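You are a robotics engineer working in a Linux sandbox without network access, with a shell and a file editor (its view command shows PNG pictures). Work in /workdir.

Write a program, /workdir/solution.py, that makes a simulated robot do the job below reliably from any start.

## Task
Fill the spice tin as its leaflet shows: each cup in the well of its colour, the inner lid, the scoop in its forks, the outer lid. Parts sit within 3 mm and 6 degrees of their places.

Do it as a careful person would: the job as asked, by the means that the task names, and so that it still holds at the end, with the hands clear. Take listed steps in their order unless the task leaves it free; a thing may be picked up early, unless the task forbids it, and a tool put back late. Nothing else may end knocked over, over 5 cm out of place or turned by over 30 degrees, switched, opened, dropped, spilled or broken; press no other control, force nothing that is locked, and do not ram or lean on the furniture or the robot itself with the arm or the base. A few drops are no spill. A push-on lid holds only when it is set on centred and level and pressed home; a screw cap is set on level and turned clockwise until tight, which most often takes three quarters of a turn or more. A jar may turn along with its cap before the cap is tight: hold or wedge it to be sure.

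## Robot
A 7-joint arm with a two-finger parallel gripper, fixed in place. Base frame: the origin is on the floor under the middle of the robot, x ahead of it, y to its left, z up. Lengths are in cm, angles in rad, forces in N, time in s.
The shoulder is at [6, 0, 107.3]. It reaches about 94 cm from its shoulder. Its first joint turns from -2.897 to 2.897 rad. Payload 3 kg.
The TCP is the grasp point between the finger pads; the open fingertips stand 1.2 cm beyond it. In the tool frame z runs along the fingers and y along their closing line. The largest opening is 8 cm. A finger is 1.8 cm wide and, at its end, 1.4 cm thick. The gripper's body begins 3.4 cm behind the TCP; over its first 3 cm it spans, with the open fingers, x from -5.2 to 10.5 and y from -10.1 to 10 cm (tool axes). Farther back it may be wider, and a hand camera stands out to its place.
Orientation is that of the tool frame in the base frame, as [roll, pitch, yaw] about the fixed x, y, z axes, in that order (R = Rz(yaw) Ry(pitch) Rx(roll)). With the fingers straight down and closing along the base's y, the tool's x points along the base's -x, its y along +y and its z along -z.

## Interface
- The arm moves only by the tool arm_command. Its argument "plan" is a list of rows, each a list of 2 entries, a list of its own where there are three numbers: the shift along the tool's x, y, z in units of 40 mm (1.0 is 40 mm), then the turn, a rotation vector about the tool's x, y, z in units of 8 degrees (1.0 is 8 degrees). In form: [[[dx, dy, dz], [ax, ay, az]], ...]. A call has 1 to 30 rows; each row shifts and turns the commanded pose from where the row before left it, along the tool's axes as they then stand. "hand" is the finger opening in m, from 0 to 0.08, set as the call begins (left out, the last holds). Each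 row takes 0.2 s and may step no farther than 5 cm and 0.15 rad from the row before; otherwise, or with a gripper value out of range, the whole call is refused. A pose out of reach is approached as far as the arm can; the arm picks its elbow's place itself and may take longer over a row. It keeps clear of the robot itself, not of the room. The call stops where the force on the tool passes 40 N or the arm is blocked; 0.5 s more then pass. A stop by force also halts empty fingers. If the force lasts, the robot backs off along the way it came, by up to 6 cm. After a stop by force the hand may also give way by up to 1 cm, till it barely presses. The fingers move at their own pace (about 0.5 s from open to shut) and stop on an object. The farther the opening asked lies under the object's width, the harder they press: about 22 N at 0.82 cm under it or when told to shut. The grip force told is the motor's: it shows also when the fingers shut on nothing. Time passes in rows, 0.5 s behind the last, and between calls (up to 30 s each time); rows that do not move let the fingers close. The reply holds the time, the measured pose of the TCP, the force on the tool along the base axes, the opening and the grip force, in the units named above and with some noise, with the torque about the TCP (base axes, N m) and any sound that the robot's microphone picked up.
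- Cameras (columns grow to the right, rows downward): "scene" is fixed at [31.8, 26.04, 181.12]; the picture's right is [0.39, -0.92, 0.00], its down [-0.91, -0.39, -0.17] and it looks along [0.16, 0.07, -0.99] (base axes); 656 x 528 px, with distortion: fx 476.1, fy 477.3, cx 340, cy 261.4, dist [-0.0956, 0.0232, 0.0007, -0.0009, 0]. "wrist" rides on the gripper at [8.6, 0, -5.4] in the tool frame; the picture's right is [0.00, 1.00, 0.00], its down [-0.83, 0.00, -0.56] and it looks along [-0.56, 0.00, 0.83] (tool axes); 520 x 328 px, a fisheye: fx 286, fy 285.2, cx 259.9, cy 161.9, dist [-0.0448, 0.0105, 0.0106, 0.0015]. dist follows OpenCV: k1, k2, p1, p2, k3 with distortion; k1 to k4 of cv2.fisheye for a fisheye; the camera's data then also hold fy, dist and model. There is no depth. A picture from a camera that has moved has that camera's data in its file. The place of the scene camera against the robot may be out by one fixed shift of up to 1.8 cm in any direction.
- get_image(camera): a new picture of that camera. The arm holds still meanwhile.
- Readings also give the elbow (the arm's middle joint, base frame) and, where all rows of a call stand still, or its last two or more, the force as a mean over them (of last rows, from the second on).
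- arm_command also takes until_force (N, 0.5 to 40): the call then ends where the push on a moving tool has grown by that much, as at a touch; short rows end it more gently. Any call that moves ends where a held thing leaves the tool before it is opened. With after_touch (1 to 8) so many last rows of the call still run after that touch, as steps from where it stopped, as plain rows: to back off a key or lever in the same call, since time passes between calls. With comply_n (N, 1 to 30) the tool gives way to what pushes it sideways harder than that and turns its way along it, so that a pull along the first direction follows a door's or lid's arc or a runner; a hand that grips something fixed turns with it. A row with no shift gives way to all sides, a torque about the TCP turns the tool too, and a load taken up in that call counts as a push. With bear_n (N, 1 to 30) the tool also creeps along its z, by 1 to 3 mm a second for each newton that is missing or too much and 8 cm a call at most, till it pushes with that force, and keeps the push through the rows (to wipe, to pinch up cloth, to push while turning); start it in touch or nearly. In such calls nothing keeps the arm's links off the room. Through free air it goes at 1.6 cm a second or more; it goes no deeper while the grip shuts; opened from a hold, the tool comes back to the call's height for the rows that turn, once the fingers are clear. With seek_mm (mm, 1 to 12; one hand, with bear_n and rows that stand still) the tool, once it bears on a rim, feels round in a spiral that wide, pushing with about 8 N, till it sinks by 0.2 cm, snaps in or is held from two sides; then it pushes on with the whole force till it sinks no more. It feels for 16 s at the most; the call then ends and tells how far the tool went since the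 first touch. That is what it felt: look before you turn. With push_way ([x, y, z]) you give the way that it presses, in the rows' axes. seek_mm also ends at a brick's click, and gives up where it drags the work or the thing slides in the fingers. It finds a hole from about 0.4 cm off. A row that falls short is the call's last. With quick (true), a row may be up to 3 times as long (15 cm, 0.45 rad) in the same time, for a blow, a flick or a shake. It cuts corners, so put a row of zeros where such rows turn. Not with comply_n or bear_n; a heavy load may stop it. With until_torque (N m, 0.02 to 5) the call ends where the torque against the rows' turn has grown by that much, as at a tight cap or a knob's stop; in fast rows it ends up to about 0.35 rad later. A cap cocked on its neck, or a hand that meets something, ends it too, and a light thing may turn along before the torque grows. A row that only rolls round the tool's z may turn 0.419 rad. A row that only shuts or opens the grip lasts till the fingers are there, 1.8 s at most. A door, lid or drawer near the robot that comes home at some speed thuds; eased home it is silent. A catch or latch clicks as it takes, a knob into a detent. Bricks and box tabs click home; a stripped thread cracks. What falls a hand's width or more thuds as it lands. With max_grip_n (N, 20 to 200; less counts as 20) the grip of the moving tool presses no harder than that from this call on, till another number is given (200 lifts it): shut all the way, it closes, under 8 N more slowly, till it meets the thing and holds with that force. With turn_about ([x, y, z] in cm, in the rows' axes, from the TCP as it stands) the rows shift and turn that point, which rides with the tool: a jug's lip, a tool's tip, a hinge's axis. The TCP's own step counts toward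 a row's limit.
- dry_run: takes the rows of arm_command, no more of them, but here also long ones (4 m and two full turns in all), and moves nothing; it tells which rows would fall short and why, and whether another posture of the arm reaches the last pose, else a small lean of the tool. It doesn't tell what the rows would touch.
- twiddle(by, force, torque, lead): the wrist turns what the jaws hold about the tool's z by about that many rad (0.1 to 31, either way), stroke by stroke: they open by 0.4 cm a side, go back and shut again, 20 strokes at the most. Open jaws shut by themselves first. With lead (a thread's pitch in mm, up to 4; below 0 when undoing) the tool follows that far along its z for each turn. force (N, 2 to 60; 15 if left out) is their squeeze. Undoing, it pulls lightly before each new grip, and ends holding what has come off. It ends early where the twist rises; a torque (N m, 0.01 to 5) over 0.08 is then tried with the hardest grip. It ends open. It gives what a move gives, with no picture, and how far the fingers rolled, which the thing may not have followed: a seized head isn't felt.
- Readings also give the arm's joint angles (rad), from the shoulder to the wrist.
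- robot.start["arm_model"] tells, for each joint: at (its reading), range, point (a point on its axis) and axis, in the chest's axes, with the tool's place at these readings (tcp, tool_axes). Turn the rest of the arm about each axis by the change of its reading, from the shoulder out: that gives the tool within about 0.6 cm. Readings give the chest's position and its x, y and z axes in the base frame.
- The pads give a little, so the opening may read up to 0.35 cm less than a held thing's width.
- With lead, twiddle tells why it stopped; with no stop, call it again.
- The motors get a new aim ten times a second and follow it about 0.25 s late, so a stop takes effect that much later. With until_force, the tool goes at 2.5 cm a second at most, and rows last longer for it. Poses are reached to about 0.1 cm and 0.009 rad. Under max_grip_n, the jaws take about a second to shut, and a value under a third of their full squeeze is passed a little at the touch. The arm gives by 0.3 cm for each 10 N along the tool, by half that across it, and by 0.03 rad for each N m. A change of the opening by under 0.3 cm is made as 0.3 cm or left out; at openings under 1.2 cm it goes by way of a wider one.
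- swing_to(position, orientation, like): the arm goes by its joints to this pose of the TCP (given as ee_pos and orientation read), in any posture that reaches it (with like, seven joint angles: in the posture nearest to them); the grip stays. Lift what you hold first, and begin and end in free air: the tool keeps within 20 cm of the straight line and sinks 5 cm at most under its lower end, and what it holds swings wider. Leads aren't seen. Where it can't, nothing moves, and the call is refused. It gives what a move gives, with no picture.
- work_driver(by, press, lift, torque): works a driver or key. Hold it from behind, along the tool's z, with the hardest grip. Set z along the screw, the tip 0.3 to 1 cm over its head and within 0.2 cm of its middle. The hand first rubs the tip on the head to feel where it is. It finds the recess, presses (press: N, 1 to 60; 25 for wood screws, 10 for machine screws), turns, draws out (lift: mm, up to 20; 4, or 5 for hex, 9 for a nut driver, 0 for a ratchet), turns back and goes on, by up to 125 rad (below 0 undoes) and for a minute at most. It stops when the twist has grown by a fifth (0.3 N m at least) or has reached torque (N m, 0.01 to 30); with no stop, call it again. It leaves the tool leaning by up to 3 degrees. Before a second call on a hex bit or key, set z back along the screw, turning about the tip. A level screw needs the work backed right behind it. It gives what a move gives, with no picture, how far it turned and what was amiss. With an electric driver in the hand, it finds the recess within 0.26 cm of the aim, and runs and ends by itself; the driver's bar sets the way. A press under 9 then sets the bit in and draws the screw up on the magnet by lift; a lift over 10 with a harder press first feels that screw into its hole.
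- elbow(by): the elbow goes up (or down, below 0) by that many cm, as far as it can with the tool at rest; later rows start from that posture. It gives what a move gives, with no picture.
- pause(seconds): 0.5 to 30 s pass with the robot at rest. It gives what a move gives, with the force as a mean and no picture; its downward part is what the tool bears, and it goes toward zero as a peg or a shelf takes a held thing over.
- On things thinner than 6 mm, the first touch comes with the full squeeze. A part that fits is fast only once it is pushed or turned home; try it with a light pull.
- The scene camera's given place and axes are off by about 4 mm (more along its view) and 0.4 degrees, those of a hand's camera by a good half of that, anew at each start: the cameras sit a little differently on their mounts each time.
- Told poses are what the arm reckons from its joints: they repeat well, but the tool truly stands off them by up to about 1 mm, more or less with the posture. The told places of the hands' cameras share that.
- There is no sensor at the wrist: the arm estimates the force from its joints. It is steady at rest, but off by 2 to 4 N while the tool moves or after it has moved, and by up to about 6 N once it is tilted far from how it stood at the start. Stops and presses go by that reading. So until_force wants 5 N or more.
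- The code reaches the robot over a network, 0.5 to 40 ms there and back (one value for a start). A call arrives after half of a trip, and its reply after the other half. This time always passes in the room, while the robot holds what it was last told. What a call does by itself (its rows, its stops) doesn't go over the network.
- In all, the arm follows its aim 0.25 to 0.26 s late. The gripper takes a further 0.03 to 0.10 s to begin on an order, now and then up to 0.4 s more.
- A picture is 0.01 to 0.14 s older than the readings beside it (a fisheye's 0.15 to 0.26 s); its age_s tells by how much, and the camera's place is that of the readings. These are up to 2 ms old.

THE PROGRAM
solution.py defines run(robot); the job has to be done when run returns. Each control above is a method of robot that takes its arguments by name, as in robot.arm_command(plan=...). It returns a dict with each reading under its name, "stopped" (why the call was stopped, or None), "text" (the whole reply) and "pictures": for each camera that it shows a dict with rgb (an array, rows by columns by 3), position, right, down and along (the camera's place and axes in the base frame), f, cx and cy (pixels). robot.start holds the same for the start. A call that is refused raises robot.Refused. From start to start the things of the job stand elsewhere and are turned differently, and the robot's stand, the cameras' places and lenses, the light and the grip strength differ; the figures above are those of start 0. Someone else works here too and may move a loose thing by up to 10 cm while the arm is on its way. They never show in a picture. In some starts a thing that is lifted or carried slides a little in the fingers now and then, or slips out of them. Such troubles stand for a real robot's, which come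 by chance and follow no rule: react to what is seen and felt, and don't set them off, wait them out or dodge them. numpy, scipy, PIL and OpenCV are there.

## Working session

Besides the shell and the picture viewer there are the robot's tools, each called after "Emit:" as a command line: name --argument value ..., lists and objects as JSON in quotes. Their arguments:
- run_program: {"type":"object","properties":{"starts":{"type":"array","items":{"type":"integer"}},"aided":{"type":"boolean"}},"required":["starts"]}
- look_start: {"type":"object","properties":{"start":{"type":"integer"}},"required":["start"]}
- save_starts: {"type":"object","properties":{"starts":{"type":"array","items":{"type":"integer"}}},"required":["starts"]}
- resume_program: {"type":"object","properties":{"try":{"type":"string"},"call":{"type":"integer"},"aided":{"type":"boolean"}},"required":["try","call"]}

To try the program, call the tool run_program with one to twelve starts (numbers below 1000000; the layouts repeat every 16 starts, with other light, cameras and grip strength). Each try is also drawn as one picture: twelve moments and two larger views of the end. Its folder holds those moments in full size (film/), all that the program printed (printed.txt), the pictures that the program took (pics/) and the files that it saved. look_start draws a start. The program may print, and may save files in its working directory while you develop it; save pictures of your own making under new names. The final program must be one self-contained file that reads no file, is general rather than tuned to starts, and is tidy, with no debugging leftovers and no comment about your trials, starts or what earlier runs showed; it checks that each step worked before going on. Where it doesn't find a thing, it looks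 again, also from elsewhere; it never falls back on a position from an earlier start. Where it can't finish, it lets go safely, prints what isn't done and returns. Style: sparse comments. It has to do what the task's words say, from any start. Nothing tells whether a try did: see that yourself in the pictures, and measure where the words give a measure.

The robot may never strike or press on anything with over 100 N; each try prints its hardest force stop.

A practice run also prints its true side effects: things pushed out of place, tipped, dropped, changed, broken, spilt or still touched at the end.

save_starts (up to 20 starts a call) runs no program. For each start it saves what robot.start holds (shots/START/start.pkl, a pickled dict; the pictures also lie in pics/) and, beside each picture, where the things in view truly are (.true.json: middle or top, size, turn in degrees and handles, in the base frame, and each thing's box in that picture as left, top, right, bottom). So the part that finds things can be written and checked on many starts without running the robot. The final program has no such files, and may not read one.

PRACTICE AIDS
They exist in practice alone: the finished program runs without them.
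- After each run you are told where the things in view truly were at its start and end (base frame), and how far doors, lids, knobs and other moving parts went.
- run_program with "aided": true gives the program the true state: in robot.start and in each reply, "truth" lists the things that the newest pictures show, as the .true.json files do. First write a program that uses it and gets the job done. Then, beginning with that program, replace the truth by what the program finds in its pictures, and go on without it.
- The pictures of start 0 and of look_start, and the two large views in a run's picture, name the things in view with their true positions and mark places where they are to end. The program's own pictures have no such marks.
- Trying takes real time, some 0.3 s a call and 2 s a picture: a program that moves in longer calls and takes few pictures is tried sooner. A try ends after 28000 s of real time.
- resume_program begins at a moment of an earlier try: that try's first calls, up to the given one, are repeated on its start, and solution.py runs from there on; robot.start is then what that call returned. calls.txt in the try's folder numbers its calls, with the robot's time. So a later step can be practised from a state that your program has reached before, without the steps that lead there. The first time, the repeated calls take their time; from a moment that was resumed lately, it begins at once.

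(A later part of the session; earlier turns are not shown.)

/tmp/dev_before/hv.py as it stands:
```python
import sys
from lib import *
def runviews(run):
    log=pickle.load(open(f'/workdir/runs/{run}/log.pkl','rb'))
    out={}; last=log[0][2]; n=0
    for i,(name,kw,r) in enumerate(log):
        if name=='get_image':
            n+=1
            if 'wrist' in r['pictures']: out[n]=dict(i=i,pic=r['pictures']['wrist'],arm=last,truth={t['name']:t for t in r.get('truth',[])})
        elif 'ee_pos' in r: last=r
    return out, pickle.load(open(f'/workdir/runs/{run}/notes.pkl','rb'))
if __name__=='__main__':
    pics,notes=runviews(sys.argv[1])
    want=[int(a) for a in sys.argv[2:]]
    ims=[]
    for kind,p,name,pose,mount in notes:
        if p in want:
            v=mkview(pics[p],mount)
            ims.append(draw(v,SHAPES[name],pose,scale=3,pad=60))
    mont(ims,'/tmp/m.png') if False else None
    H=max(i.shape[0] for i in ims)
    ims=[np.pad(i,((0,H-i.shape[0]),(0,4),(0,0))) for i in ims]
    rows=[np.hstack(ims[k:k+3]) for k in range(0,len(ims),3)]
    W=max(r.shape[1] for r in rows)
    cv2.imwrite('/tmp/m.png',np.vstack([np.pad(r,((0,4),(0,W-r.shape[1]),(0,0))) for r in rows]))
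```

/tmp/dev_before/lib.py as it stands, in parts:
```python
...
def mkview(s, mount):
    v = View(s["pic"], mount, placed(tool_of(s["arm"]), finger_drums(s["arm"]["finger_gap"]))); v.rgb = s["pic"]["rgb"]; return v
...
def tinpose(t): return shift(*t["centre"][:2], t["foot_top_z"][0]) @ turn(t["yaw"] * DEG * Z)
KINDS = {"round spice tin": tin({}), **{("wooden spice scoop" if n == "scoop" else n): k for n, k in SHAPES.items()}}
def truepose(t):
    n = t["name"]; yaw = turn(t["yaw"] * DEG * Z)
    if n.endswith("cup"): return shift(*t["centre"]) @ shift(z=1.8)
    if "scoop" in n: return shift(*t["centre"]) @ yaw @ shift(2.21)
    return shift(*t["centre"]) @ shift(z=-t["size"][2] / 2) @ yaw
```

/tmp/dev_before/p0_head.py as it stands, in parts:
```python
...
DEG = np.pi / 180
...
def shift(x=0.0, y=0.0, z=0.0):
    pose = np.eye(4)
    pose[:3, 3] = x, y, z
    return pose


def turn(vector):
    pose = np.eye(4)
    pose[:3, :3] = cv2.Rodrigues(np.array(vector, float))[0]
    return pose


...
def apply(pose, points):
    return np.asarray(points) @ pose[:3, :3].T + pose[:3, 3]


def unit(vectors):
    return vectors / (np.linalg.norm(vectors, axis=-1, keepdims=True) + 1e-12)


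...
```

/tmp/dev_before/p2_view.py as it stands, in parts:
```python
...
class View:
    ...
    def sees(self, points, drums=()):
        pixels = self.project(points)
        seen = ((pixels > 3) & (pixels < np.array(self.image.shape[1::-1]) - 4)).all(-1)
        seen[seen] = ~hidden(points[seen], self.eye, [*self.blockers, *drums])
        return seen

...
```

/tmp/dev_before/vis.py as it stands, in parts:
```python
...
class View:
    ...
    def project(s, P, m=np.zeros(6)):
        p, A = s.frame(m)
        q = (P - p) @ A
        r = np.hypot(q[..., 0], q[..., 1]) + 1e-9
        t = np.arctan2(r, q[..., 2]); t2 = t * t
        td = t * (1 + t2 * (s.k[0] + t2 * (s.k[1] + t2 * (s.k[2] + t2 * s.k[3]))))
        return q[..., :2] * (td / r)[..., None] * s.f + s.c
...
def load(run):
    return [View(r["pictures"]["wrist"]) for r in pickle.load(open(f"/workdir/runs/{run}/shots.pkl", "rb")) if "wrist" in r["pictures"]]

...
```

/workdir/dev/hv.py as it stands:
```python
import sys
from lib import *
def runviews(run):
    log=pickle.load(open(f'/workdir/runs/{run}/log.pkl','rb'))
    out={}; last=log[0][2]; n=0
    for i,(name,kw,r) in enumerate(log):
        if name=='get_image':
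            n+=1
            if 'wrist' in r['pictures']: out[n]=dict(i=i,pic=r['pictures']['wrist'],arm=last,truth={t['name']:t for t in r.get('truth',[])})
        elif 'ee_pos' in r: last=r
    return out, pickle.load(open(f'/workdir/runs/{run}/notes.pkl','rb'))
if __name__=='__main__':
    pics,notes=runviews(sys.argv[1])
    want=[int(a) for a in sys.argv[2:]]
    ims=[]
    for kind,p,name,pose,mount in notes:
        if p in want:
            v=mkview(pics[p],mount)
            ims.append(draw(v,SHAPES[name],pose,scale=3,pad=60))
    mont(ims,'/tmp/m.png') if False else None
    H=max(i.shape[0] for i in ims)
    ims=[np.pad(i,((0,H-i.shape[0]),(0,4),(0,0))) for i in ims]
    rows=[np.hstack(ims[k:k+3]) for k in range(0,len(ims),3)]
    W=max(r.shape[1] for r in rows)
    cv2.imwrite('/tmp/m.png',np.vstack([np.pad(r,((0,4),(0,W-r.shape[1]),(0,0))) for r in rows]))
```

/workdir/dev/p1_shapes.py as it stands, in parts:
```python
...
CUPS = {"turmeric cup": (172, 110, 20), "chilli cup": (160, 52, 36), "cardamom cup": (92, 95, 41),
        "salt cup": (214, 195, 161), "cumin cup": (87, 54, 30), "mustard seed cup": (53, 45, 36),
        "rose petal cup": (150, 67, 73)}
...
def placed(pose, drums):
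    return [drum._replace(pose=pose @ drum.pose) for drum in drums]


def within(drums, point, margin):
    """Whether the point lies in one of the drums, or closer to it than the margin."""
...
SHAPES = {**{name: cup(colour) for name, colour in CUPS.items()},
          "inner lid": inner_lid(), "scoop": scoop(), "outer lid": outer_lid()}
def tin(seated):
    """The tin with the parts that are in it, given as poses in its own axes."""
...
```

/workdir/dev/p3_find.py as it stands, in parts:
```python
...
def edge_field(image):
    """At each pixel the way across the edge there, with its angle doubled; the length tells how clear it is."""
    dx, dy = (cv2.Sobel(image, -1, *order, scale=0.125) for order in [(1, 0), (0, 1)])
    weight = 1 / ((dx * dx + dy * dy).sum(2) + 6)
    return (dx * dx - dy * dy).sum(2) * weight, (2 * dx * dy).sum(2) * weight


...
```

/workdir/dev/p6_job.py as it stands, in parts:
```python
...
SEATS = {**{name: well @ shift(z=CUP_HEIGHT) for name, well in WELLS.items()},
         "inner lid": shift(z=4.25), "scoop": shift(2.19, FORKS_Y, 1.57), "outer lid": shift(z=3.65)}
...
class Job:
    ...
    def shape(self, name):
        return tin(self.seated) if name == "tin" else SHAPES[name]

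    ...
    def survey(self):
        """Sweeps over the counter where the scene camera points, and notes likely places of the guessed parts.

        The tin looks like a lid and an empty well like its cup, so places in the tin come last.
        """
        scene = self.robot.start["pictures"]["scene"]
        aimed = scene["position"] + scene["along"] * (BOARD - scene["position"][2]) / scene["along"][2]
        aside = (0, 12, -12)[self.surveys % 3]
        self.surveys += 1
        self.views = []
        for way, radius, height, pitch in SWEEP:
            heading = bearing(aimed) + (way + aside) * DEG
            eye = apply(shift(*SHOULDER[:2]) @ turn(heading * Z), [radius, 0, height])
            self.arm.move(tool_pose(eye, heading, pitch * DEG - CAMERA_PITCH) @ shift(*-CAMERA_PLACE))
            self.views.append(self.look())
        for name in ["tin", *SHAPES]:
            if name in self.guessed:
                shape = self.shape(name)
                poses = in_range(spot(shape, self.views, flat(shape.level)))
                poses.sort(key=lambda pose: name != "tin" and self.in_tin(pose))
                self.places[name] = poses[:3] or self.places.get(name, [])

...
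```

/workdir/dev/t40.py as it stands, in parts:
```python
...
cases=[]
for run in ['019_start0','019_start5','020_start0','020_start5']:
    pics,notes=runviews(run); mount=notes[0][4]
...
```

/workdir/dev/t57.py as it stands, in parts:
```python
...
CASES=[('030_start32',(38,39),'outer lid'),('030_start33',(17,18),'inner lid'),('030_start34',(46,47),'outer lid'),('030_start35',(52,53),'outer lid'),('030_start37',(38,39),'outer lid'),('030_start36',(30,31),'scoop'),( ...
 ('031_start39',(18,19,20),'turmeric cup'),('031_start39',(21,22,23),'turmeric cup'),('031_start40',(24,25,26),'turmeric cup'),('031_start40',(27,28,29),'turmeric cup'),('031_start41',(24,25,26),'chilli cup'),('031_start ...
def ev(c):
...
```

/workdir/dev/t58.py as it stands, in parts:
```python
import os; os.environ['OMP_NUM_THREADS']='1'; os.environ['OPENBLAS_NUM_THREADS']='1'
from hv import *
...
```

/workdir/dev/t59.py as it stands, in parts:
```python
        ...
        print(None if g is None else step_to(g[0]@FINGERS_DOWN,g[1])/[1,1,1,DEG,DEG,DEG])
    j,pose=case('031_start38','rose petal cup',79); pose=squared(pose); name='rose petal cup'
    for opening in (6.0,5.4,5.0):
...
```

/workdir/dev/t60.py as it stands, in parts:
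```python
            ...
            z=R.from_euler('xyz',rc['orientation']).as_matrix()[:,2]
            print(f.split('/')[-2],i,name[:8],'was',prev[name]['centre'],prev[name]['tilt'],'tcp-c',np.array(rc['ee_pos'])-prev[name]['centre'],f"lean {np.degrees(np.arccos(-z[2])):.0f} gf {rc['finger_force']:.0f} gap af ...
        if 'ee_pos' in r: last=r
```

Emit:
run_program --starts '[33,36,39,41,42,47]' --aided true

```text
start 33: the program ran to its end; ended at 187 s after 94 calls; force stops 0; side effects: dabba chilli on the floor; picture: runs/036_start33/film.png
truly, at the start (base frame, cm): round spice tin middle [59.7, 49.6, 76.4], turned -45.0 degrees; turmeric cup middle [54.4, 24.7, 76.3], turned 99.0 degrees; chilli cup middle [22.6, 50.7, 76.4], turned 37.0 degrees; cardamom cup middle [65.4, 14.2, 76.6], turned 106.0 degrees; salt cup middle [20.5, 59.7, 76.6], turned -33.0 degrees; cumin cup middle [74.8, 45.1, 76.3], turned -20.0 degrees; mustard seed cup middle [38.8, 50.0, 76.6], turned -154.0 degrees; rose petal cup middle [70.9, 21.4, 76.6], turned -45.0 degrees; inner lid middle [47.3, 65.7, 76.0], turned 138.0 degrees; wooden spice scoop middle [33.8, 59.1, 75.9], turned -46.0 degrees; outer lid middle [79.8, 30.3, 77.7], turned -45.0 degrees
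truly, at the end (base frame, cm): round spice tin middle [59.7, 49.6, 76.4], turned -45.0 degrees; turmeric cup middle [52.6, 26.6, 75.8], turned 108.0 degrees; chilli cup middle [23.6, 48.7, 1.8], turned 22.0 degrees; cardamom cup middle [65.4, 14.2, 76.6], turned 106.0 degrees; salt cup middle [20.5, 59.7, 76.6], turned -33.0 degrees; cumin cup middle [74.8, 45.2, 76.3], turned -20.0 degrees; mustard seed cup middle [38.8, 50.0, 76.6], turned -154.0 degrees; rose petal cup middle [70.9, 21.4, 76.6], turned -45.0 degrees; inner lid middle [47.3, 65.7, 76.0], turned 138.0 degrees; wooden spice scoop middle [33.8, 59.1, 75.9], turned -46.0 degrees; outer lid middle [79.8, 30.3, 77.7], turned -45.0 degrees; spice board middle [74.6, 25.1, 74.4], turned -45.0 degrees; spice tin leaflet middle [76.8, 74.0, 87.3], turned -41.0 degrees; spice board middle [36.5, 62.1, 74.7], turned -46.0 degrees
RESULT turmeric cup 15 -> 0 moved 2.7
RESULT chilli cup 21 -> 0 moved 74.6
trouble a move fell short
cpu 24.3 pics 25 calls 95

start 36: the program ran to its end; ended at 177 s after 88 calls; force stops 0; side effects: dabba cardamom on the floor; dabba rose on the floor; picture: runs/036_start36/film.png
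truly, at the start (base frame, cm): round spice tin middle [54.2, 42.3, 76.4], turned -44.0 degrees; turmeric cup middle [56.2, 20.7, 76.6], turned -21.0 degrees; chilli cup middle [29.5, 48.7, 76.6], turned -148.0 degrees; cardamom cup middle [65.4, 0.6, 76.4], turned -39.0 degrees; salt cup middle [18.4, 60.4, 76.6], turned -151.0 degrees; cumin cup middle [63.5, 11.4, 76.6], turned 143.0 degrees; mustard seed cup middle [38.2, 47.3, 76.3], turned -133.0 degrees; rose petal cup middle [53.6, 12.4, 76.3], turned -132.0 degrees; inner lid middle [37.6, 67.0, 76.0], turned -43.0 degrees; wooden spice scoop middle [30.0, 58.4, 75.9], turned -43.0 degrees; outer lid middle [79.2, 24.3, 77.7], turned 64.0 degrees; spice board middle [70.1, 21.6, 74.4], turned -47.0 degrees
truly, at the end (base frame, cm): round spice tin middle [54.2, 42.3, 76.4], turned -44.0 degrees; turmeric cup middle [56.2, 20.7, 76.6], turned -21.0 degrees; chilli cup middle [29.5, 48.7, 76.6], turned -148.0 degrees; cardamom cup middle [90.8, -174.1, 2.3], turned 78.0 degrees; salt cup middle [18.4, 60.4, 76.6], turned -151.0 degrees; cumin cup middle [63.5, 11.4, 76.6], turned 143.0 degrees; mustard seed cup middle [40.5, 45.0, 75.8], turned -133.0 degrees; inner lid middle [37.6, 67.0, 76.0], turned -43.0 degrees; wooden spice scoop middle [30.0, 58.4, 75.9], turned -43.0 degrees; outer lid middle [79.2, 24.3, 77.7], turned 64.0 degrees; spice board middle [70.1, 21.6, 74.4], turned -47.0 degrees
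RESULT cardamom cup 23 -> 90 moved 191.5
RESULT mustard seed cup 16 -> 0 moved 3.3
RESULT rose petal cup 15 -> 0 moved 83.4
cpu 28.3 pics 25 calls 89

start 39: the program ran to its end; ended at 219 s after 110 calls; force stops 0; side effects: dabba chilli on the floor; picture: runs/036_start39/film.png
truly, at the start (base frame, cm): round spice tin middle [49.9, 47.0, 76.4], turned -45.0 degrees; turmeric cup middle [51.0, 18.2, 76.6], turned -148.0 degrees; chilli cup middle [12.0, 57.5, 76.3], turned 179.0 degrees; cardamom cup middle [63.6, 41.2, 76.2], turned 63.0 degrees; salt cup middle [25.6, 42.3, 76.3], turned -70.0 degrees; cumin cup middle [59.3, 25.0, 76.6], turned 20.0 degrees; mustard seed cup middle [26.6, 52.9, 76.6], turned 35.0 degrees; rose petal cup middle [54.4, 31.7, 76.3], turned 177.0 degrees; inner lid middle [36.6, 70.3, 76.0], turned 50.0 degrees; wooden spice scoop middle [27.3, 61.5, 75.9], turned -49.0 degrees; outer lid middle [76.4, 29.6, 77.7], turned -34.0 degrees; spice board middle [67.5, 25.1, 74.4], turned -45.0 degrees
truly, at the end (base frame, cm): round spice tin middle [49.9, 47.0, 76.4], turned -45.0 degrees; turmeric cup middle [51.0, 18.2, 76.6], turned -148.0 degrees; cardamom cup middle [61.8, 42.6, 75.8], turned 67.0 degrees; salt cup middle [25.7, 38.5, 75.8], turned -74.0 degrees; cumin cup middle [59.3, 25.0, 76.6], turned 20.0 degrees; mustard seed cup middle [26.6, 52.9, 76.6], turned 35.0 degrees; rose petal cup middle [51.0, 34.9, 75.8], turned 166.0 degrees; inner lid middle [36.6, 70.3, 76.0], turned 50.0 degrees; wooden spice scoop middle [27.3, 61.5, 75.9], turned -49.0 degrees; outer lid middle [76.4, 29.6, 77.7], turned -34.0 degrees; spice board middle [67.5, 25.1, 74.4], turned -45.0 degrees
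RESULT chilli cup 17 -> 90 moved 303.0
RESULT cardamom cup 14 -> 0 moved 2.3
RESULT salt cup 15 -> 0 moved 3.8
RESULT rose petal cup 15 -> 0 moved 4.7
cpu 30.6 pics 30 calls 111

start 41: the program ran to its end; ended at 179 s after 92 calls; force stops 0; side effects: dabba chilli on the floor; dabba mustard on the floor; picture: runs/036_start41/film.png
truly, at the start (base frame, cm): round spice tin middle [52.0, 31.4, 76.4], turned -136.0 degrees; turmeric cup middle [65.8, 20.9, 76.6], turned 163.0 degrees; chilli cup middle [24.1, 44.7, 76.3], turned 21.0 degrees; cardamom cup middle [77.1, 5.4, 76.6], turned 148.0 degrees; salt cup middle [24.7, 57.0, 76.6], turned 35.0 degrees; cumin cup middle [72.9, 35.8, 76.3], turned -47.0 degrees; mustard seed cup middle [30.2, 37.2, 76.2], turned 3.0 degrees; rose petal cup middle [68.2, 12.2, 76.6], turned -126.0 degrees; inner lid middle [42.7, 62.4, 76.0], turned -48.0 degrees; wooden spice scoop middle [34.3, 54.5, 75.9], turned -48.0 degrees; outer lid middle [88.0, 23.4, 77.6], turned 123.0 degrees; spice board middle [37.1, 57.4, 74.7], turned -48.0 degrees
truly, at the end (base frame, cm): round spice tin middle [52.0, 31.4, 76.4], turned -136.0 degrees; turmeric cup middle [65.8, 20.9, 76.6], turned 163.0 degrees; chilli cup middle [-11.4, 31.5, 1.8], turned -93.0 degrees; cardamom cup middle [77.1, 5.4, 76.6], turned 148.0 degrees; salt cup middle [24.7, 57.0, 76.6], turned 35.0 degrees; cumin cup middle [71.5, 37.5, 75.8], turned -47.0 degrees; mustard seed cup middle [-2.5, 75.7, 2.3], turned 122.0 degrees; rose petal cup middle [68.2, 12.2, 76.6], turned -126.0 degrees; inner lid middle [42.7, 62.4, 76.0], turned -48.0 degrees; wooden spice scoop middle [34.3, 54.5, 75.9], turned -48.0 degrees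; outer lid middle [88.0, 23.4, 77.6], turned 123.0 degrees
RESULT chilli cup 18 -> 180 moved 83.6
RESULT cumin cup 16 -> 0 moved 2.3
RESULT mustard seed cup 14 -> 90 moved 89.5
cpu 24.2 pics 25 calls 93

start 42: the program ran to its end; ended at 255 s after 131 calls; force stops 0; side effects: dabba chilli on the floor; picture: runs/036_start42/film.png
truly, at the start (base frame, cm): round spice tin middle [48.4, 45.5, 76.4], turned -41.0 degrees; turmeric cup middle [59.7, 37.0, 76.3], turned -127.0 degrees; chilli cup middle [14.6, 52.3, 76.3], turned -74.0 degrees; cardamom cup middle [70.2, 23.5, 76.6], turned -32.0 degrees; salt cup middle [22.0, 49.0, 76.6], turned 55.0 degrees; cumin cup middle [47.5, 19.0, 76.3], turned -96.0 degrees; mustard seed cup middle [32.4, 49.1, 76.2], turned -159.0 degrees; rose petal cup middle [54.7, 31.7, 76.3], turned 31.0 degrees; inner lid middle [33.2, 70.0, 76.0], turned -45.0 degrees; wooden spice scoop middle [25.3, 61.7, 75.9], turned -45.0 degrees; outer lid middle [81.4, 31.6, 77.6], turned 46.0 degrees; spice board middle [67.5, 25.1, 74.4], turned -45.0 degrees
truly, at the end (base frame, cm): round spice tin middle [48.4, 45.5, 76.4], turned -41.0 degrees; turmeric cup middle [59.8, 37.0, 76.3], turned -134.0 degrees; cardamom cup middle [70.2, 23.5, 76.6], turned -32.0 degrees; salt cup middle [22.0, 49.0, 76.6], turned 55.0 degrees; cumin cup middle [47.3, 18.9, 76.2], turned -97.0 degrees; mustard seed cup middle [37.1, 44.3, 75.8], turned -163.0 degrees; rose petal cup middle [51.2, 34.1, 75.8], turned 51.0 degrees; inner lid middle [33.2, 70.0, 76.0], turned -45.0 degrees; wooden spice scoop middle [25.3, 61.7, 75.9], turned -45.0 degrees; outer lid middle [81.4, 31.6, 77.6], turned 46.0 degrees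; spice board middle [67.5, 25.1, 74.4], turned -45.0 degrees
RESULT turmeric cup 15 -> 16 moved 0.1
RESULT chilli cup 17 -> 180 moved 77.8
RESULT cumin cup 15 -> 14 moved 0.2
RESULT mustard seed cup 14 -> 0 moved 6.7
RESULT rose petal cup 17 -> 0 moved 4.3
cpu 30.2 pics 35 calls 132

start 47: the program ran to its end; ended at 160 s after 71 calls; force stops 0; side effects: dabba salt on the floor; dabba mustard on the floor; picture: runs/036_start47/film.png
truly, at the start (base frame, cm): round spice tin middle [50.6, 20.4, 76.4], turned 11.0 degrees; turmeric cup middle [52.1, -4.0, 76.6], turned -112.0 degrees; chilli cup middle [40.4, 44.4, 76.6], turned 104.0 degrees; cardamom cup middle [33.7, -1.2, 76.6], turned 74.0 degrees; salt cup middle [32.8, 55.4, 76.3], turned -31.0 degrees; cumin cup middle [31.8, -11.3, 76.2], turned 106.0 degrees; mustard seed cup middle [33.1, 37.2, 76.3], turned -68.0 degrees; rose petal cup middle [44.7, -15.7, 76.6], turned -113.0 degrees; inner lid middle [58.9, 45.6, 76.0], turned -90.0 degrees; wooden spice scoop middle [47.4, 45.3, 75.9], turned -90.0 degrees; outer lid middle [65.9, -13.6, 77.7], turned -1.0 degrees; spice board middle [50.5, -10.0, 74.4], turned -90.0 degrees
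truly, at the end (base frame, cm): round spice tin middle [50.6, 20.4, 76.4], turned 11.0 degrees; turmeric cup middle [52.1, -4.0, 76.6], turned -112.0 degrees; chilli cup middle [40.4, 44.4, 76.6], turned 104.0 degrees; cardamom cup middle [33.7, -1.2, 76.6], turned 74.0 degrees; salt cup middle [-24.1, 54.2, 2.3], turned 71.0 degrees; cumin cup middle [31.8, -11.3, 76.2], turned 106.0 degrees; mustard seed cup middle [-82.2, 15.7, 2.3], turned 132.0 degrees; rose petal cup middle [44.7, -15.7, 76.6], turned -113.0 degrees; inner lid middle [58.9, 45.6, 76.0], turned -90.0 degrees; wooden spice scoop middle [47.4, 45.3, 75.9], turned -90.0 degrees; outer lid middle [65.9, -13.6, 77.7], turned -1.0 degrees
RESULT salt cup 15 -> 90 moved 93.4
RESULT mustard seed cup 16 -> 90 moved 138.7
cpu 27.9 pics 22 calls 72
```

```bash
cd /workdir/dev && cat > t61.py <<'E'
from hv import *
import glob,re
cases=[]
for run in ['020_start0','020_start5','021_start12','021_start14','021_start21','031_start38','031_start39','031_start40','031_start41','034_start38','034_start40','034_start41']:
    pics,notes=runviews(run); mount=notes[-1][4]; T={}; seen=set()
    def pitch(p): return np.degrees(np.arccos(-pics[p]['pic']['along'][2]))
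    def aim(p):
        q=pics[p]['pic']; return (np.array(q['position'])+np.array(q['along'])*(77.1-q['position'][2])/q['along'][2])
    p=1
    while p+2 in pics:
        T.update(pics[p]['truth'])
        ps=[p,p+1,p+2]
        if p>10 and all(pics[k]['arm']['finger_gap']>7.5 for k in ps) and max(np.linalg.norm(aim(k)-aim(p)) for k in ps)<0.6 and np.mean([pitch(k) for k in ps])>33:
            for k in ps: T.update(pics[k]['truth'])
            for n in CUPS:
                if n in T and T[n]['tilt']>40 and T[n]['centre'][2]>70:
                    d=np.linalg.norm(np.subtract(T[n]['centre'],aim(p))); dist=np.linalg.norm(np.array(pics[p]['pic']['position'])-aim(p))
                    key=(n,tuple(T[n]['centre']),round(dist/5),round(d/3))
                    if key in seen or d>25: continue
                    seen.add(key)
                    cases.append(dict(run=run,ps=ps,name=n,T=dict(T),mount=mount,aim=aim(p),shots=[{k:pics[q][k] for k in('pic','arm')} for q in ps]))
                    print(run,ps,n,T[n]['centre'],T[n]['tilt'],f"off {d:.1f} dist {dist:.0f} tin {np.linalg.norm(np.subtract(T[n]['centre'],T['round spice tin']['centre'])):.1f}")
            p+=3
        else: p+=1
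pickle.dump(cases,open('lying.pkl','wb')); print(len(cases))
E
python t61.py; ls -la lying.pkl
```

```text
020_start0 [19, 20, 21] turmeric cup [53.4, 4.9, 76.3] 90 off 2.2 dist 32 tin 24.0
020_start0 [22, 23, 24] turmeric cup [53.4, 4.9, 76.3] 90 off 2.0 dist 20 tin 24.0
020_start5 [19, 20, 21] turmeric cup [55.6, 20.2, 77.1] 90 off 0.2 dist 32 tin 23.7
020_start5 [22, 23, 24] turmeric cup [55.6, 20.2, 77.1] 90 off 1.8 dist 20 tin 23.7
020_start5 [44, 45, 46] chilli cup [10.7, 51.5, 77.1] 91 off 0.7 dist 32 tin 42.5
020_start5 [47, 48, 49] chilli cup [10.7, 51.5, 77.1] 91 off 1.7 dist 20 tin 42.5
020_start5 [56, 57, 58] chilli cup [9.1, 50.4, 76.3] 166 off 1.6 dist 32 tin 43.9
020_start5 [59, 60, 61] chilli cup [9.1, 50.4, 76.3] 166 off 1.1 dist 20 tin 43.9
020_start5 [67, 68, 69] chilli cup [9.3, 49.7, 76.3] 168 off 1.4 dist 32 tin 43.6
020_start5 [70, 71, 72] chilli cup [9.3, 49.7, 76.3] 168 off 1.0 dist 20 tin 43.6
020_start5 [78, 79, 80] chilli cup [8.6, 49.5, 76.3] 90 off 2.4 dist 31 tin 44.3
020_start5 [98, 99, 100] chilli cup [8.6, 49.5, 76.3] 90 off 20.2 dist 20 tin 44.3
020_start5 [101, 102, 103] chilli cup [8.6, 49.5, 76.3] 90 off 2.0 dist 20 tin 44.3
021_start12 [18, 19, 20] turmeric cup [67.3, 17.9, 77.1] 90 off 1.0 dist 33 tin 24.5
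021_start12 [22, 23, 24] turmeric cup [67.3, 17.9, 77.1] 90 off 1.7 dist 20 tin 24.5
021_start12 [63, 64, 65] chilli cup [30.9, 58.0, 77.1] 90 off 0.6 dist 32 tin 40.1
021_start12 [66, 67, 68] chilli cup [30.9, 58.0, 77.1] 90 off 1.7 dist 20 tin 40.1
021_start12 [74, 75, 76] chilli cup [31.9, 58.7, 76.6] 180 off 1.4 dist 33 tin 39.5
021_start12 [78, 79, 80] chilli cup [31.9, 58.7, 76.6] 180 off 0.5 dist 20 tin 39.5
021_start12 [86, 87, 88] chilli cup [31.3, 58.4, 77.1] 90 off 2.3 dist 32 tin 39.9
021_start12 [103, 104, 105] chilli cup [31.3, 58.4, 77.1] 90 off 0.2 dist 20 tin 39.9
021_start12 [131, 132, 133] salt cup [37.5, 35.1, 76.3] 90 off 1.6 dist 32 tin 31.3
021_start12 [134, 135, 136] salt cup [37.5, 35.1, 76.3] 90 off 1.9 dist 20 tin 31.3
021_start12 [158, 159, 160] mustard seed cup [34.4, 50.1, 77.1] 90 off 0.1 dist 32 tin 34.4
021_start12 [161, 162, 163] mustard seed cup [34.4, 50.1, 77.1] 90 off 1.8 dist 20 tin 34.4
021_start14 [19, 20, 21] turmeric cup [47.1, 16.7, 75.8] 180 off 4.1 dist 32 tin 25.6
021_start14 [22, 23, 24] turmeric cup [47.1, 16.7, 75.8] 180 off 1.3 dist 20 tin 25.6
021_start21 [29, 30, 31] chilli cup [11.0, 51.8, 77.1] 91 off 0.1 dist 33 tin 42.2
021_start21 [33, 34, 35] chilli cup [11.0, 51.8, 77.1] 91 off 1.6 dist 20 tin 42.2
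021_start21 [42, 43, 44] chilli cup [9.6, 50.3, 76.3] 165 off 1.9 dist 32 tin 43.3
021_start21 [45, 46, 47] chilli cup [9.6, 50.3, 76.3] 165 off 1.1 dist 20 tin 43.3
031_start38 [97, 98, 99] rose petal cup [55.3, 38.9, 77.1] 47 off 1.4 dist 32 tin 5.8
031_start39 [17, 18, 19] turmeric cup [47.9, 41.9, 77.1] 66 off 3.1 dist 33 tin 5.5
031_start39 [43, 44, 45] turmeric cup [47.9, 41.9, 77.1] 66 off 3.0 dist 32 tin 5.5
031_start40 [24, 25, 26] turmeric cup [49.1, 24.6, 77.1] 70 off 2.4 dist 32 tin 5.5
031_start40 [27, 28, 29] turmeric cup [49.1, 24.6, 77.1] 70 off 23.2 dist 20 tin 5.5
031_start41 [23, 24, 25] chilli cup [47.0, 33.1, 77.1] 67 off 3.9 dist 33 tin 5.3
031_start41 [27, 28, 29] chilli cup [47.0, 33.1, 77.1] 67 off 16.8 dist 20 tin 5.3
031_start41 [46, 47, 48] chilli cup [47.0, 33.1, 77.1] 67 off 4.3 dist 32 tin 5.3
031_start41 [49, 50, 51] chilli cup [47.0, 33.1, 77.1] 67 off 23.1 dist 20 tin 5.3
034_start38 [60, 61, 62] mustard seed cup [47.0, 34.2, 76.8] 87 off 3.5 dist 32 tin 5.7
034_start38 [63, 64, 65] mustard seed cup [47.0, 34.2, 76.8] 87 off 1.4 dist 20 tin 5.7
034_start38 [66, 67, 68] mustard seed cup [47.0, 34.2, 76.8] 87 off 1.8 dist 20 tin 5.7
034_start38 [69, 70, 71] mustard seed cup [47.0, 34.2, 76.8] 87 off 20.9 dist 20 tin 5.7
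034_start38 [117, 118, 119] mustard seed cup [60.0, 24.1, 77.1] 90 off 1.4 dist 32 tin 18.6
034_start38 [120, 121, 122] mustard seed cup [60.0, 24.1, 77.1] 90 off 1.6 dist 32 tin 18.6
034_start38 [142, 143, 144] mustard seed cup [60.0, 24.1, 77.1] 90 off 1.9 dist 20 tin 18.6
034_start40 [35, 36, 37] chilli cup [37.5, 47.6, 76.6] 180 off 10.0 dist 32 tin 20.4
034_start40 [38, 39, 40] chilli cup [37.5, 47.6, 76.6] 180 off 0.6 dist 20 tin 20.4
034_start40 [50, 51, 52] chilli cup [37.5, 47.6, 76.6] 180 off 0.6 dist 32 tin 20.4
034_start40 [61, 62, 63] chilli cup [40.5, 47.4, 77.1] 91 off 2.7 dist 32 tin 19.0
034_start40 [68, 69, 70] chilli cup [40.5, 47.4, 77.1] 91 off 22.0 dist 20 tin 19.0
034_start40 [99, 100, 101] chilli cup [40.5, 47.4, 77.1] 91 off 13.3 dist 33 tin 19.0
034_start40 [103, 104, 105] chilli cup [40.5, 47.4, 77.1] 91 off 1.8 dist 20 tin 19.0
034_start40 [150, 151, 152] cardamom cup [48.8, 24.3, 76.9] 88 off 3.3 dist 32 tin 5.7
034_start40 [206, 207, 208] cardamom cup [48.8, 24.3, 76.9] 88 off 1.9 dist 20 tin 5.7
034_start41 [29, 30, 31] chilli cup [46.8, 33.6, 77.1] 67 off 4.0 dist 33 tin 5.8
034_start41 [52, 53, 54] chilli cup [46.8, 33.6, 77.1] 67 off 4.5 dist 32 tin 5.8
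034_start41 [83, 84, 85] chilli cup [46.8, 33.6, 77.1] 67 off 4.5 dist 32 tin 5.8
034_start41 [89, 90, 91] chilli cup [46.8, 33.6, 77.1] 67 off 13.0 dist 20 tin 5.8
60
-rw-r--r-- 1 agent agent 92927426 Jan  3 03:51 lying.pkl
```

```bash
cd /workdir/dev && cat > t62.py <<'E'
import os; os.environ['OMP_NUM_THREADS']='1'; os.environ['OPENBLAS_NUM_THREADS']='1'
from hv import *
import time
from multiprocessing import Pool
CASES=[c for c in pickle.load(open('lying.pkl','rb')) if np.linalg.norm(np.subtract(c['T'][c['name']]['centre'],c['aim']))<14]

def lying_cups(views, middle, reach, cell=0.4, blur=1.0, combos=((76.3,90),(77.0,90),(77.1,65))):
    span = np.arange(-reach, reach, cell)
    grid = np.dstack([*np.meshgrid(middle[0] + span, middle[1] + span), np.zeros([len(span)] * 2)])
    arc = [(2.28*np.cos(a), 2.28*np.sin(a), 1.75) for a in np.arange(15, 166, 25) * DEG]
    side = [(-2.28, 0, t) for t in np.linspace(1.4,-1.4,5)]
    half = np.array(arc + side); loop = np.vstack([half, half * [-1, 1, -1]])
    tang = np.array([(-np.sin(a), np.cos(a), 0) for a in np.arange(15, 166, 25) * DEG] + [(0,0,1)]*5); tang=np.vstack([tang,tang*[-1,1,-1]])
    fields = [cv2.GaussianBlur(np.dstack(edge_field(v.image)), (0, 0), blur) @ [1, 1j] for v in views]
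    poses, shares = [], []
    for height, tilt in combos:
        centres = grid + height * Z
        seen = [v.sees(centres + 1.5*Z) for v in views]
        for heading in np.arange(12 if tilt == 90 else 24) * 15 * DEG:
            pose = shift(z=height) @ turn(heading * Z) @ turn(tilt * DEG * Y); axis = pose[:3, 2]
            total = np.zeros(grid.shape[:2])
            for v, field, where in zip(views, fields, seen):
                c = centres[where]
                across = unit(np.cross(v.eye - c, axis)); frame = np.stack([across, np.cross(axis, across), np.broadcast_to(axis, across.shape)], 1)
                P = c[:, None] + loop @ frame
                px = v.project(P); along = (v.project(P + 0.05 * tang @ frame) - px) @ [1, 1j]
                cols, rows = np.moveaxis(px.round().astype(int).clip(0, np.array(field.shape[::-1]) - 1), -1, 0)
                total[where] -= (field[rows, cols] * along.conj() / along).real.mean(1)
            poses.append(pose); shares.append(total / np.maximum(sum(seen), 2))
    shares = np.array(shares); best, which = shares.max(0), shares.argmax(0)
    peaks = (best == cv2.dilate(best, np.ones((5, 5)))) & (best > 0.2)
    return [(best[peaks][i], shift(*grid[peaks][i]) @ poses[which[peaks][i]] @ shift(z=1.8)) for i in np.argsort(-best[peaks])]

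def setup(c):
    views=[mkview(s,c['mount']) for s in c['shots']]; T=c['T']; name=c['name']
    seated={n:SEATS[n] for n in CUPS if n in T and n!=name and T[n]['centre'][2]==76.2 and np.linalg.norm(np.subtract(T[n]['centre'],T['round spice tin']['centre']))<7}
    drums=placed(tinpose(T['round spice tin']),tin(seated).drums)
    for v in views: v.blockers+=drums
    others=[d for n,k in KINDS.items() if n in T and n!=name and n!='round spice tin' and n not in seated for d in placed(truepose(T[n]),k.drums)]
    return views,drums+others
def ev(c):
    t=c['T'][c['name']]
    if t['tilt']>140: return None
    views,drums=setup(c); t0=time.time(); sh=SHAPES[c['name']]
    L=lying_cups(views,c['aim'],15)
    L=[(s,p) for s,p in L if not within(drums,apply(p,-1.8*Z),1)]
    d=lambda p: np.linalg.norm(apply(p,-1.8*Z)-t['centre'])
    k=next((i for i,(s,p) in enumerate(L) if d(p)<1),None)
    dist=np.linalg.norm(views[1].eye-c['aim'])
    return f"{c['run']} {c['ps'][0]} {c['name'][:6]} tilt {t['tilt']} dist {dist:.0f} {time.time()-t0:.0f}s rank {k} "+(f"share {L[k][0]:.2f} d {d(L[k][1]):.2f}" if k is not None else "")+f" top {[round(float(s),2) for s,p in L[:3]]}"
if __name__=='__main__':
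    with Pool(2) as p:
        for s in p.imap(ev,CASES):
            if s: print(s,flush=True)
E
time python t62.py
```

```text
020_start0 19 turmer tilt 90 dist 32 3s rank 0 share 0.48 d 0.13 top [0.48, 0.36, 0.33]
020_start0 22 turmer tilt 90 dist 20 2s rank 0 share 0.45 d 0.04 top [0.45, 0.41, 0.4]
020_start5 19 turmer tilt 90 dist 32 3s rank 0 share 0.61 d 0.27 top [0.61, 0.32, 0.31]
020_start5 22 turmer tilt 90 dist 20 2s rank 0 share 0.46 d 0.14 top [0.46, 0.41, 0.39]
020_start5 44 chilli tilt 91 dist 32 3s rank 0 share 0.56 d 0.36 top [0.56, 0.44, 0.4]
020_start5 47 chilli tilt 91 dist 20 3s rank 0 share 0.66 d 0.27 top [0.66, 0.53, 0.51]
020_start5 78 chilli tilt 90 dist 32 3s rank 0 share 0.49 d 0.26 top [0.49, 0.49, 0.45]
020_start5 101 chilli tilt 90 dist 20 3s rank 1 share 0.47 d 0.25 top [0.53, 0.47, 0.45]
021_start12 18 turmer tilt 90 dist 32 3s rank 0 share 0.53 d 0.25 top [0.53, 0.34, 0.33]
021_start12 22 turmer tilt 90 dist 20 3s rank 0 share 0.53 d 0.28 top [0.53, 0.4, 0.39]
021_start12 63 chilli tilt 90 dist 32 3s rank 0 share 0.61 d 0.12 top [0.61, 0.39, 0.37]
021_start12 66 chilli tilt 90 dist 20 3s rank 0 share 0.57 d 0.12 top [0.57, 0.56, 0.54]
021_start12 86 chilli tilt 90 dist 32 3s rank 0 share 0.57 d 0.31 top [0.57, 0.41, 0.38]
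021_start12 103 chilli tilt 90 dist 20 3s rank 3 share 0.45 d 0.25 top [0.54, 0.48, 0.45]
021_start12 131 salt c tilt 90 dist 32 4s rank 0 share 0.47 d 0.20 top [0.47, 0.31, 0.31]
021_start12 134 salt c tilt 90 dist 20 3s rank 0 share 0.52 d 0.19 top [0.52, 0.47, 0.46]
021_start12 158 mustar tilt 90 dist 32 3s rank 0 share 0.47 d 0.22 top [0.47, 0.44, 0.44]
021_start12 161 mustar tilt 90 dist 20 3s rank 0 share 0.53 d 0.16 top [0.53, 0.51, 0.46]
021_start21 29 chilli tilt 91 dist 32 3s rank 0 share 0.51 d 0.20 top [0.51, 0.47, 0.45]
021_start21 33 chilli tilt 91 dist 20 2s rank 1 share 0.49 d 0.17 top [0.58, 0.49, 0.48]
031_start38 97 rose p tilt 47 dist 32 3s rank 0 share 0.47 d 0.48 top [0.47, 0.4, 0.39]
031_start39 17 turmer tilt 66 dist 32 3s rank 4 share 0.36 d 0.36 top [0.44, 0.41, 0.4]
031_start39 43 turmer tilt 66 dist 32 3s rank 1 share 0.37 d 0.42 top [0.45, 0.37, 0.35]
031_start40 24 turmer tilt 70 dist 32 3s rank 0 share 0.46 d 0.45 top [0.46, 0.37, 0.35]
031_start41 23 chilli tilt 67 dist 32 3s rank None  top [0.37, 0.36, 0.35]
031_start41 46 chilli tilt 67 dist 32 3s rank 1 share 0.35 d 0.09 top [0.36, 0.35, 0.34]
034_start38 60 mustar tilt 87 dist 32 3s rank 1 share 0.34 d 0.56 top [0.38, 0.34, 0.33]
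034_start38 63 mustar tilt 87 dist 21 2s rank None  top [0.38, 0.35, 0.34]
034_start38 66 mustar tilt 87 dist 20 2s rank None  top [0.39, 0.35, 0.34]
034_start38 117 mustar tilt 90 dist 33 2s rank 0 share 0.62 d 0.30 top [0.62, 0.35, 0.35]
034_start38 120 mustar tilt 90 dist 20 2s rank 0 share 0.48 d 0.31 top [0.48, 0.39, 0.35]
034_start38 142 mustar tilt 90 dist 20 2s rank 0 share 0.50 d 0.31 top [0.5, 0.4, 0.38]
034_start40 61 chilli tilt 91 dist 32 3s rank 0 share 0.42 d 0.28 top [0.42, 0.38, 0.38]
034_start40 99 chilli tilt 91 dist 32 3s rank 0 share 0.55 d 0.18 top [0.55, 0.37, 0.36]
034_start40 103 chilli tilt 91 dist 20 2s rank 0 share 0.48 d 0.16 top [0.48, 0.39, 0.38]
034_start40 150 cardam tilt 88 dist 32 3s rank 0 share 0.36 d 0.20 top [0.36, 0.34, 0.33]
034_start40 206 cardam tilt 88 dist 20 2s rank 0 share 0.40 d 0.13 top [0.4, 0.34, 0.34]
034_start41 29 chilli tilt 67 dist 32 3s rank 7 share 0.33 d 0.30 top [0.37, 0.36, 0.35]
034_start41 52 chilli tilt 67 dist 32 3s rank 0 share 0.38 d 0.80 top [0.38, 0.36, 0.33]
034_start41 83 chilli tilt 67 dist 32 3s rank 0 share 0.39 d 0.82 top [0.39, 0.35, 0.33]
034_start41 89 chilli tilt 67 dist 20 2s rank 18 share 0.28 d 0.77 top [0.38, 0.38, 0.35]
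real	0m56.050s
user	1m43.188s
sys	0m5.913s
```

```bash
cd /workdir/dev && cat > t63.py <<'E'
from hv import *
cases=[]
for run in ['031_start38','031_start39','031_start40','031_start41','034_start38','034_start40','034_start41']:
    pics,notes=runviews(run); mount=notes[-1][4]; T={}; seen={}
    def pitch(p): return np.degrees(np.arccos(-pics[p]['pic']['along'][2]))
    def aim(p,z=78.3):
        q=pics[p]['pic']; return (np.array(q['position'])+np.array(q['along'])*(z-q['position'][2])/q['along'][2])
    p=1
    while p+1 in pics:
        T.update(pics[p]['truth'])
        ps=[p,p+1]
        if p>10 and all(pics[k]['arm']['finger_gap']>7.5 for k in ps) and max(np.linalg.norm(aim(k)-aim(p)) for k in ps)<0.6 and all(20<pitch(k)<33 for k in ps):
            for k in ps: T.update(pics[k]['truth'])
            for n in CUPS:
                if n in T and T[n]['tilt']>40 and T[n]['centre'][2]>70 and np.linalg.norm(np.subtract(T[n]['centre'],T['round spice tin']['centre']))<8:
                    d=np.linalg.norm(np.subtract(T[n]['centre'],aim(p)))
                    key=(n,tuple(T[n]['centre']))
                    if seen.get(key,0)>=3 or d>9: continue
                    seen[key]=seen.get(key,0)+1
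                    cases.append(dict(run=run,ps=ps,name=n,T=dict(T),mount=mount,aim=aim(p),shots=[{k:pics[q][k] for k in('pic','arm')} for q in ps]))
                    print(run,ps,n,T[n]['centre'],T[n]['tilt'],f"off {d:.1f}")
            p+=2
        else: p+=1
pickle.dump(cases,open('lying_steep.pkl','wb')); print(len(cases))
E
python t63.py; sed 's/lying.pkl/lying_steep.pkl/' t62.py > t64.py; python t64.py
```

```text
031_start38 [75, 76] rose petal cup [55.3, 38.9, 77.1] 47 off 1.8
031_start38 [80, 81] rose petal cup [55.3, 38.9, 77.1] 47 off 1.7
031_start38 [86, 87] rose petal cup [55.3, 38.9, 77.1] 47 off 1.6
031_start39 [15, 16] turmeric cup [47.9, 41.9, 77.1] 66 off 3.3
031_start39 [31, 32] turmeric cup [47.9, 41.9, 77.1] 66 off 3.2
031_start39 [34, 35] turmeric cup [47.9, 41.9, 77.1] 66 off 5.6
031_start40 [15, 16] turmeric cup [49.1, 24.6, 77.1] 70 off 2.7
031_start40 [18, 19] turmeric cup [49.1, 24.6, 77.1] 70 off 5.0
031_start40 [20, 21] turmeric cup [49.1, 24.6, 77.1] 70 off 4.8
031_start41 [21, 22] chilli cup [47.0, 33.1, 77.1] 67 off 4.5
031_start41 [37, 38] chilli cup [47.0, 33.1, 77.1] 67 off 4.4
031_start41 [40, 41] chilli cup [47.0, 33.1, 77.1] 67 off 6.0
034_start38 [51, 52] mustard seed cup [47.0, 34.2, 76.8] 87 off 3.9
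034_start38 [97, 98] mustard seed cup [47.0, 34.2, 76.8] 87 off 5.6
034_start40 [141, 142] cardamom cup [48.8, 24.3, 76.9] 88 off 3.6
034_start40 [160, 161] cardamom cup [48.8, 24.3, 76.9] 88 off 3.5
034_start40 [188, 189] cardamom cup [48.8, 24.3, 76.9] 88 off 3.6
034_start41 [27, 28] chilli cup [46.8, 33.6, 77.1] 67 off 4.7
034_start41 [40, 41] chilli cup [46.8, 33.6, 77.1] 67 off 4.6
034_start41 [43, 44] chilli cup [46.8, 33.6, 77.1] 67 off 6.8
20
031_start38 75 rose p tilt 47 dist 18 1s rank 0 share 0.46 d 0.72 top [0.46, 0.4, 0.37]
031_start38 80 rose p tilt 47 dist 18 1s rank 0 share 0.50 d 0.86 top [0.5, 0.35, 0.35]
031_start38 86 rose p tilt 47 dist 18 1s rank 0 share 0.54 d 0.90 top [0.54, 0.35, 0.3]
031_start39 15 turmer tilt 66 dist 18 1s rank 1 share 0.42 d 0.24 top [0.42, 0.42, 0.41]
031_start39 31 turmer tilt 66 dist 18 1s rank 12 share 0.34 d 0.39 top [0.47, 0.42, 0.4]
031_start39 34 turmer tilt 66 dist 18 1s rank 0 share 0.59 d 0.14 top [0.59, 0.45, 0.39]
031_start40 15 turmer tilt 70 dist 18 1s rank 3 share 0.36 d 0.40 top [0.44, 0.4, 0.37]
031_start40 18 turmer tilt 70 dist 17 1s rank 2 share 0.40 d 0.75 top [0.42, 0.41, 0.4]
031_start40 20 turmer tilt 70 dist 17 2s rank 3 share 0.47 d 0.29 top [0.62, 0.55, 0.53]
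031_start41 21 chilli tilt 67 dist 17 1s rank 0 share 0.49 d 0.39 top [0.49, 0.44, 0.42]
031_start41 37 chilli tilt 67 dist 17 1s rank 0 share 0.45 d 0.56 top [0.45, 0.43, 0.42]
031_start41 40 chilli tilt 67 dist 17 1s rank 0 share 0.61 d 0.21 top [0.61, 0.43, 0.37]
034_start38 51 mustar tilt 87 dist 18 1s rank 0 share 0.44 d 0.32 top [0.44, 0.41, 0.38]
034_start38 97 mustar tilt 87 dist 18 1s rank 0 share 0.44 d 0.21 top [0.44, 0.42, 0.37]
034_start40 141 cardam tilt 88 dist 18 1s rank 1 share 0.39 d 0.85 top [0.4, 0.39, 0.37]
034_start40 160 cardam tilt 88 dist 18 1s rank 1 share 0.39 d 0.88 top [0.39, 0.39, 0.37]
034_start40 188 cardam tilt 88 dist 18 1s rank 1 share 0.41 d 0.20 top [0.43, 0.41, 0.41]
034_start41 27 chilli tilt 67 dist 17 1s rank 0 share 0.51 d 0.27 top [0.51, 0.44, 0.42]
034_start41 40 chilli tilt 67 dist 17 1s rank 3 share 0.42 d 0.10 top [0.43, 0.43, 0.42]
034_start41 43 chilli tilt 67 dist 17 1s rank 1 share 0.44 d 0.10 top [0.48, 0.44, 0.42]
```

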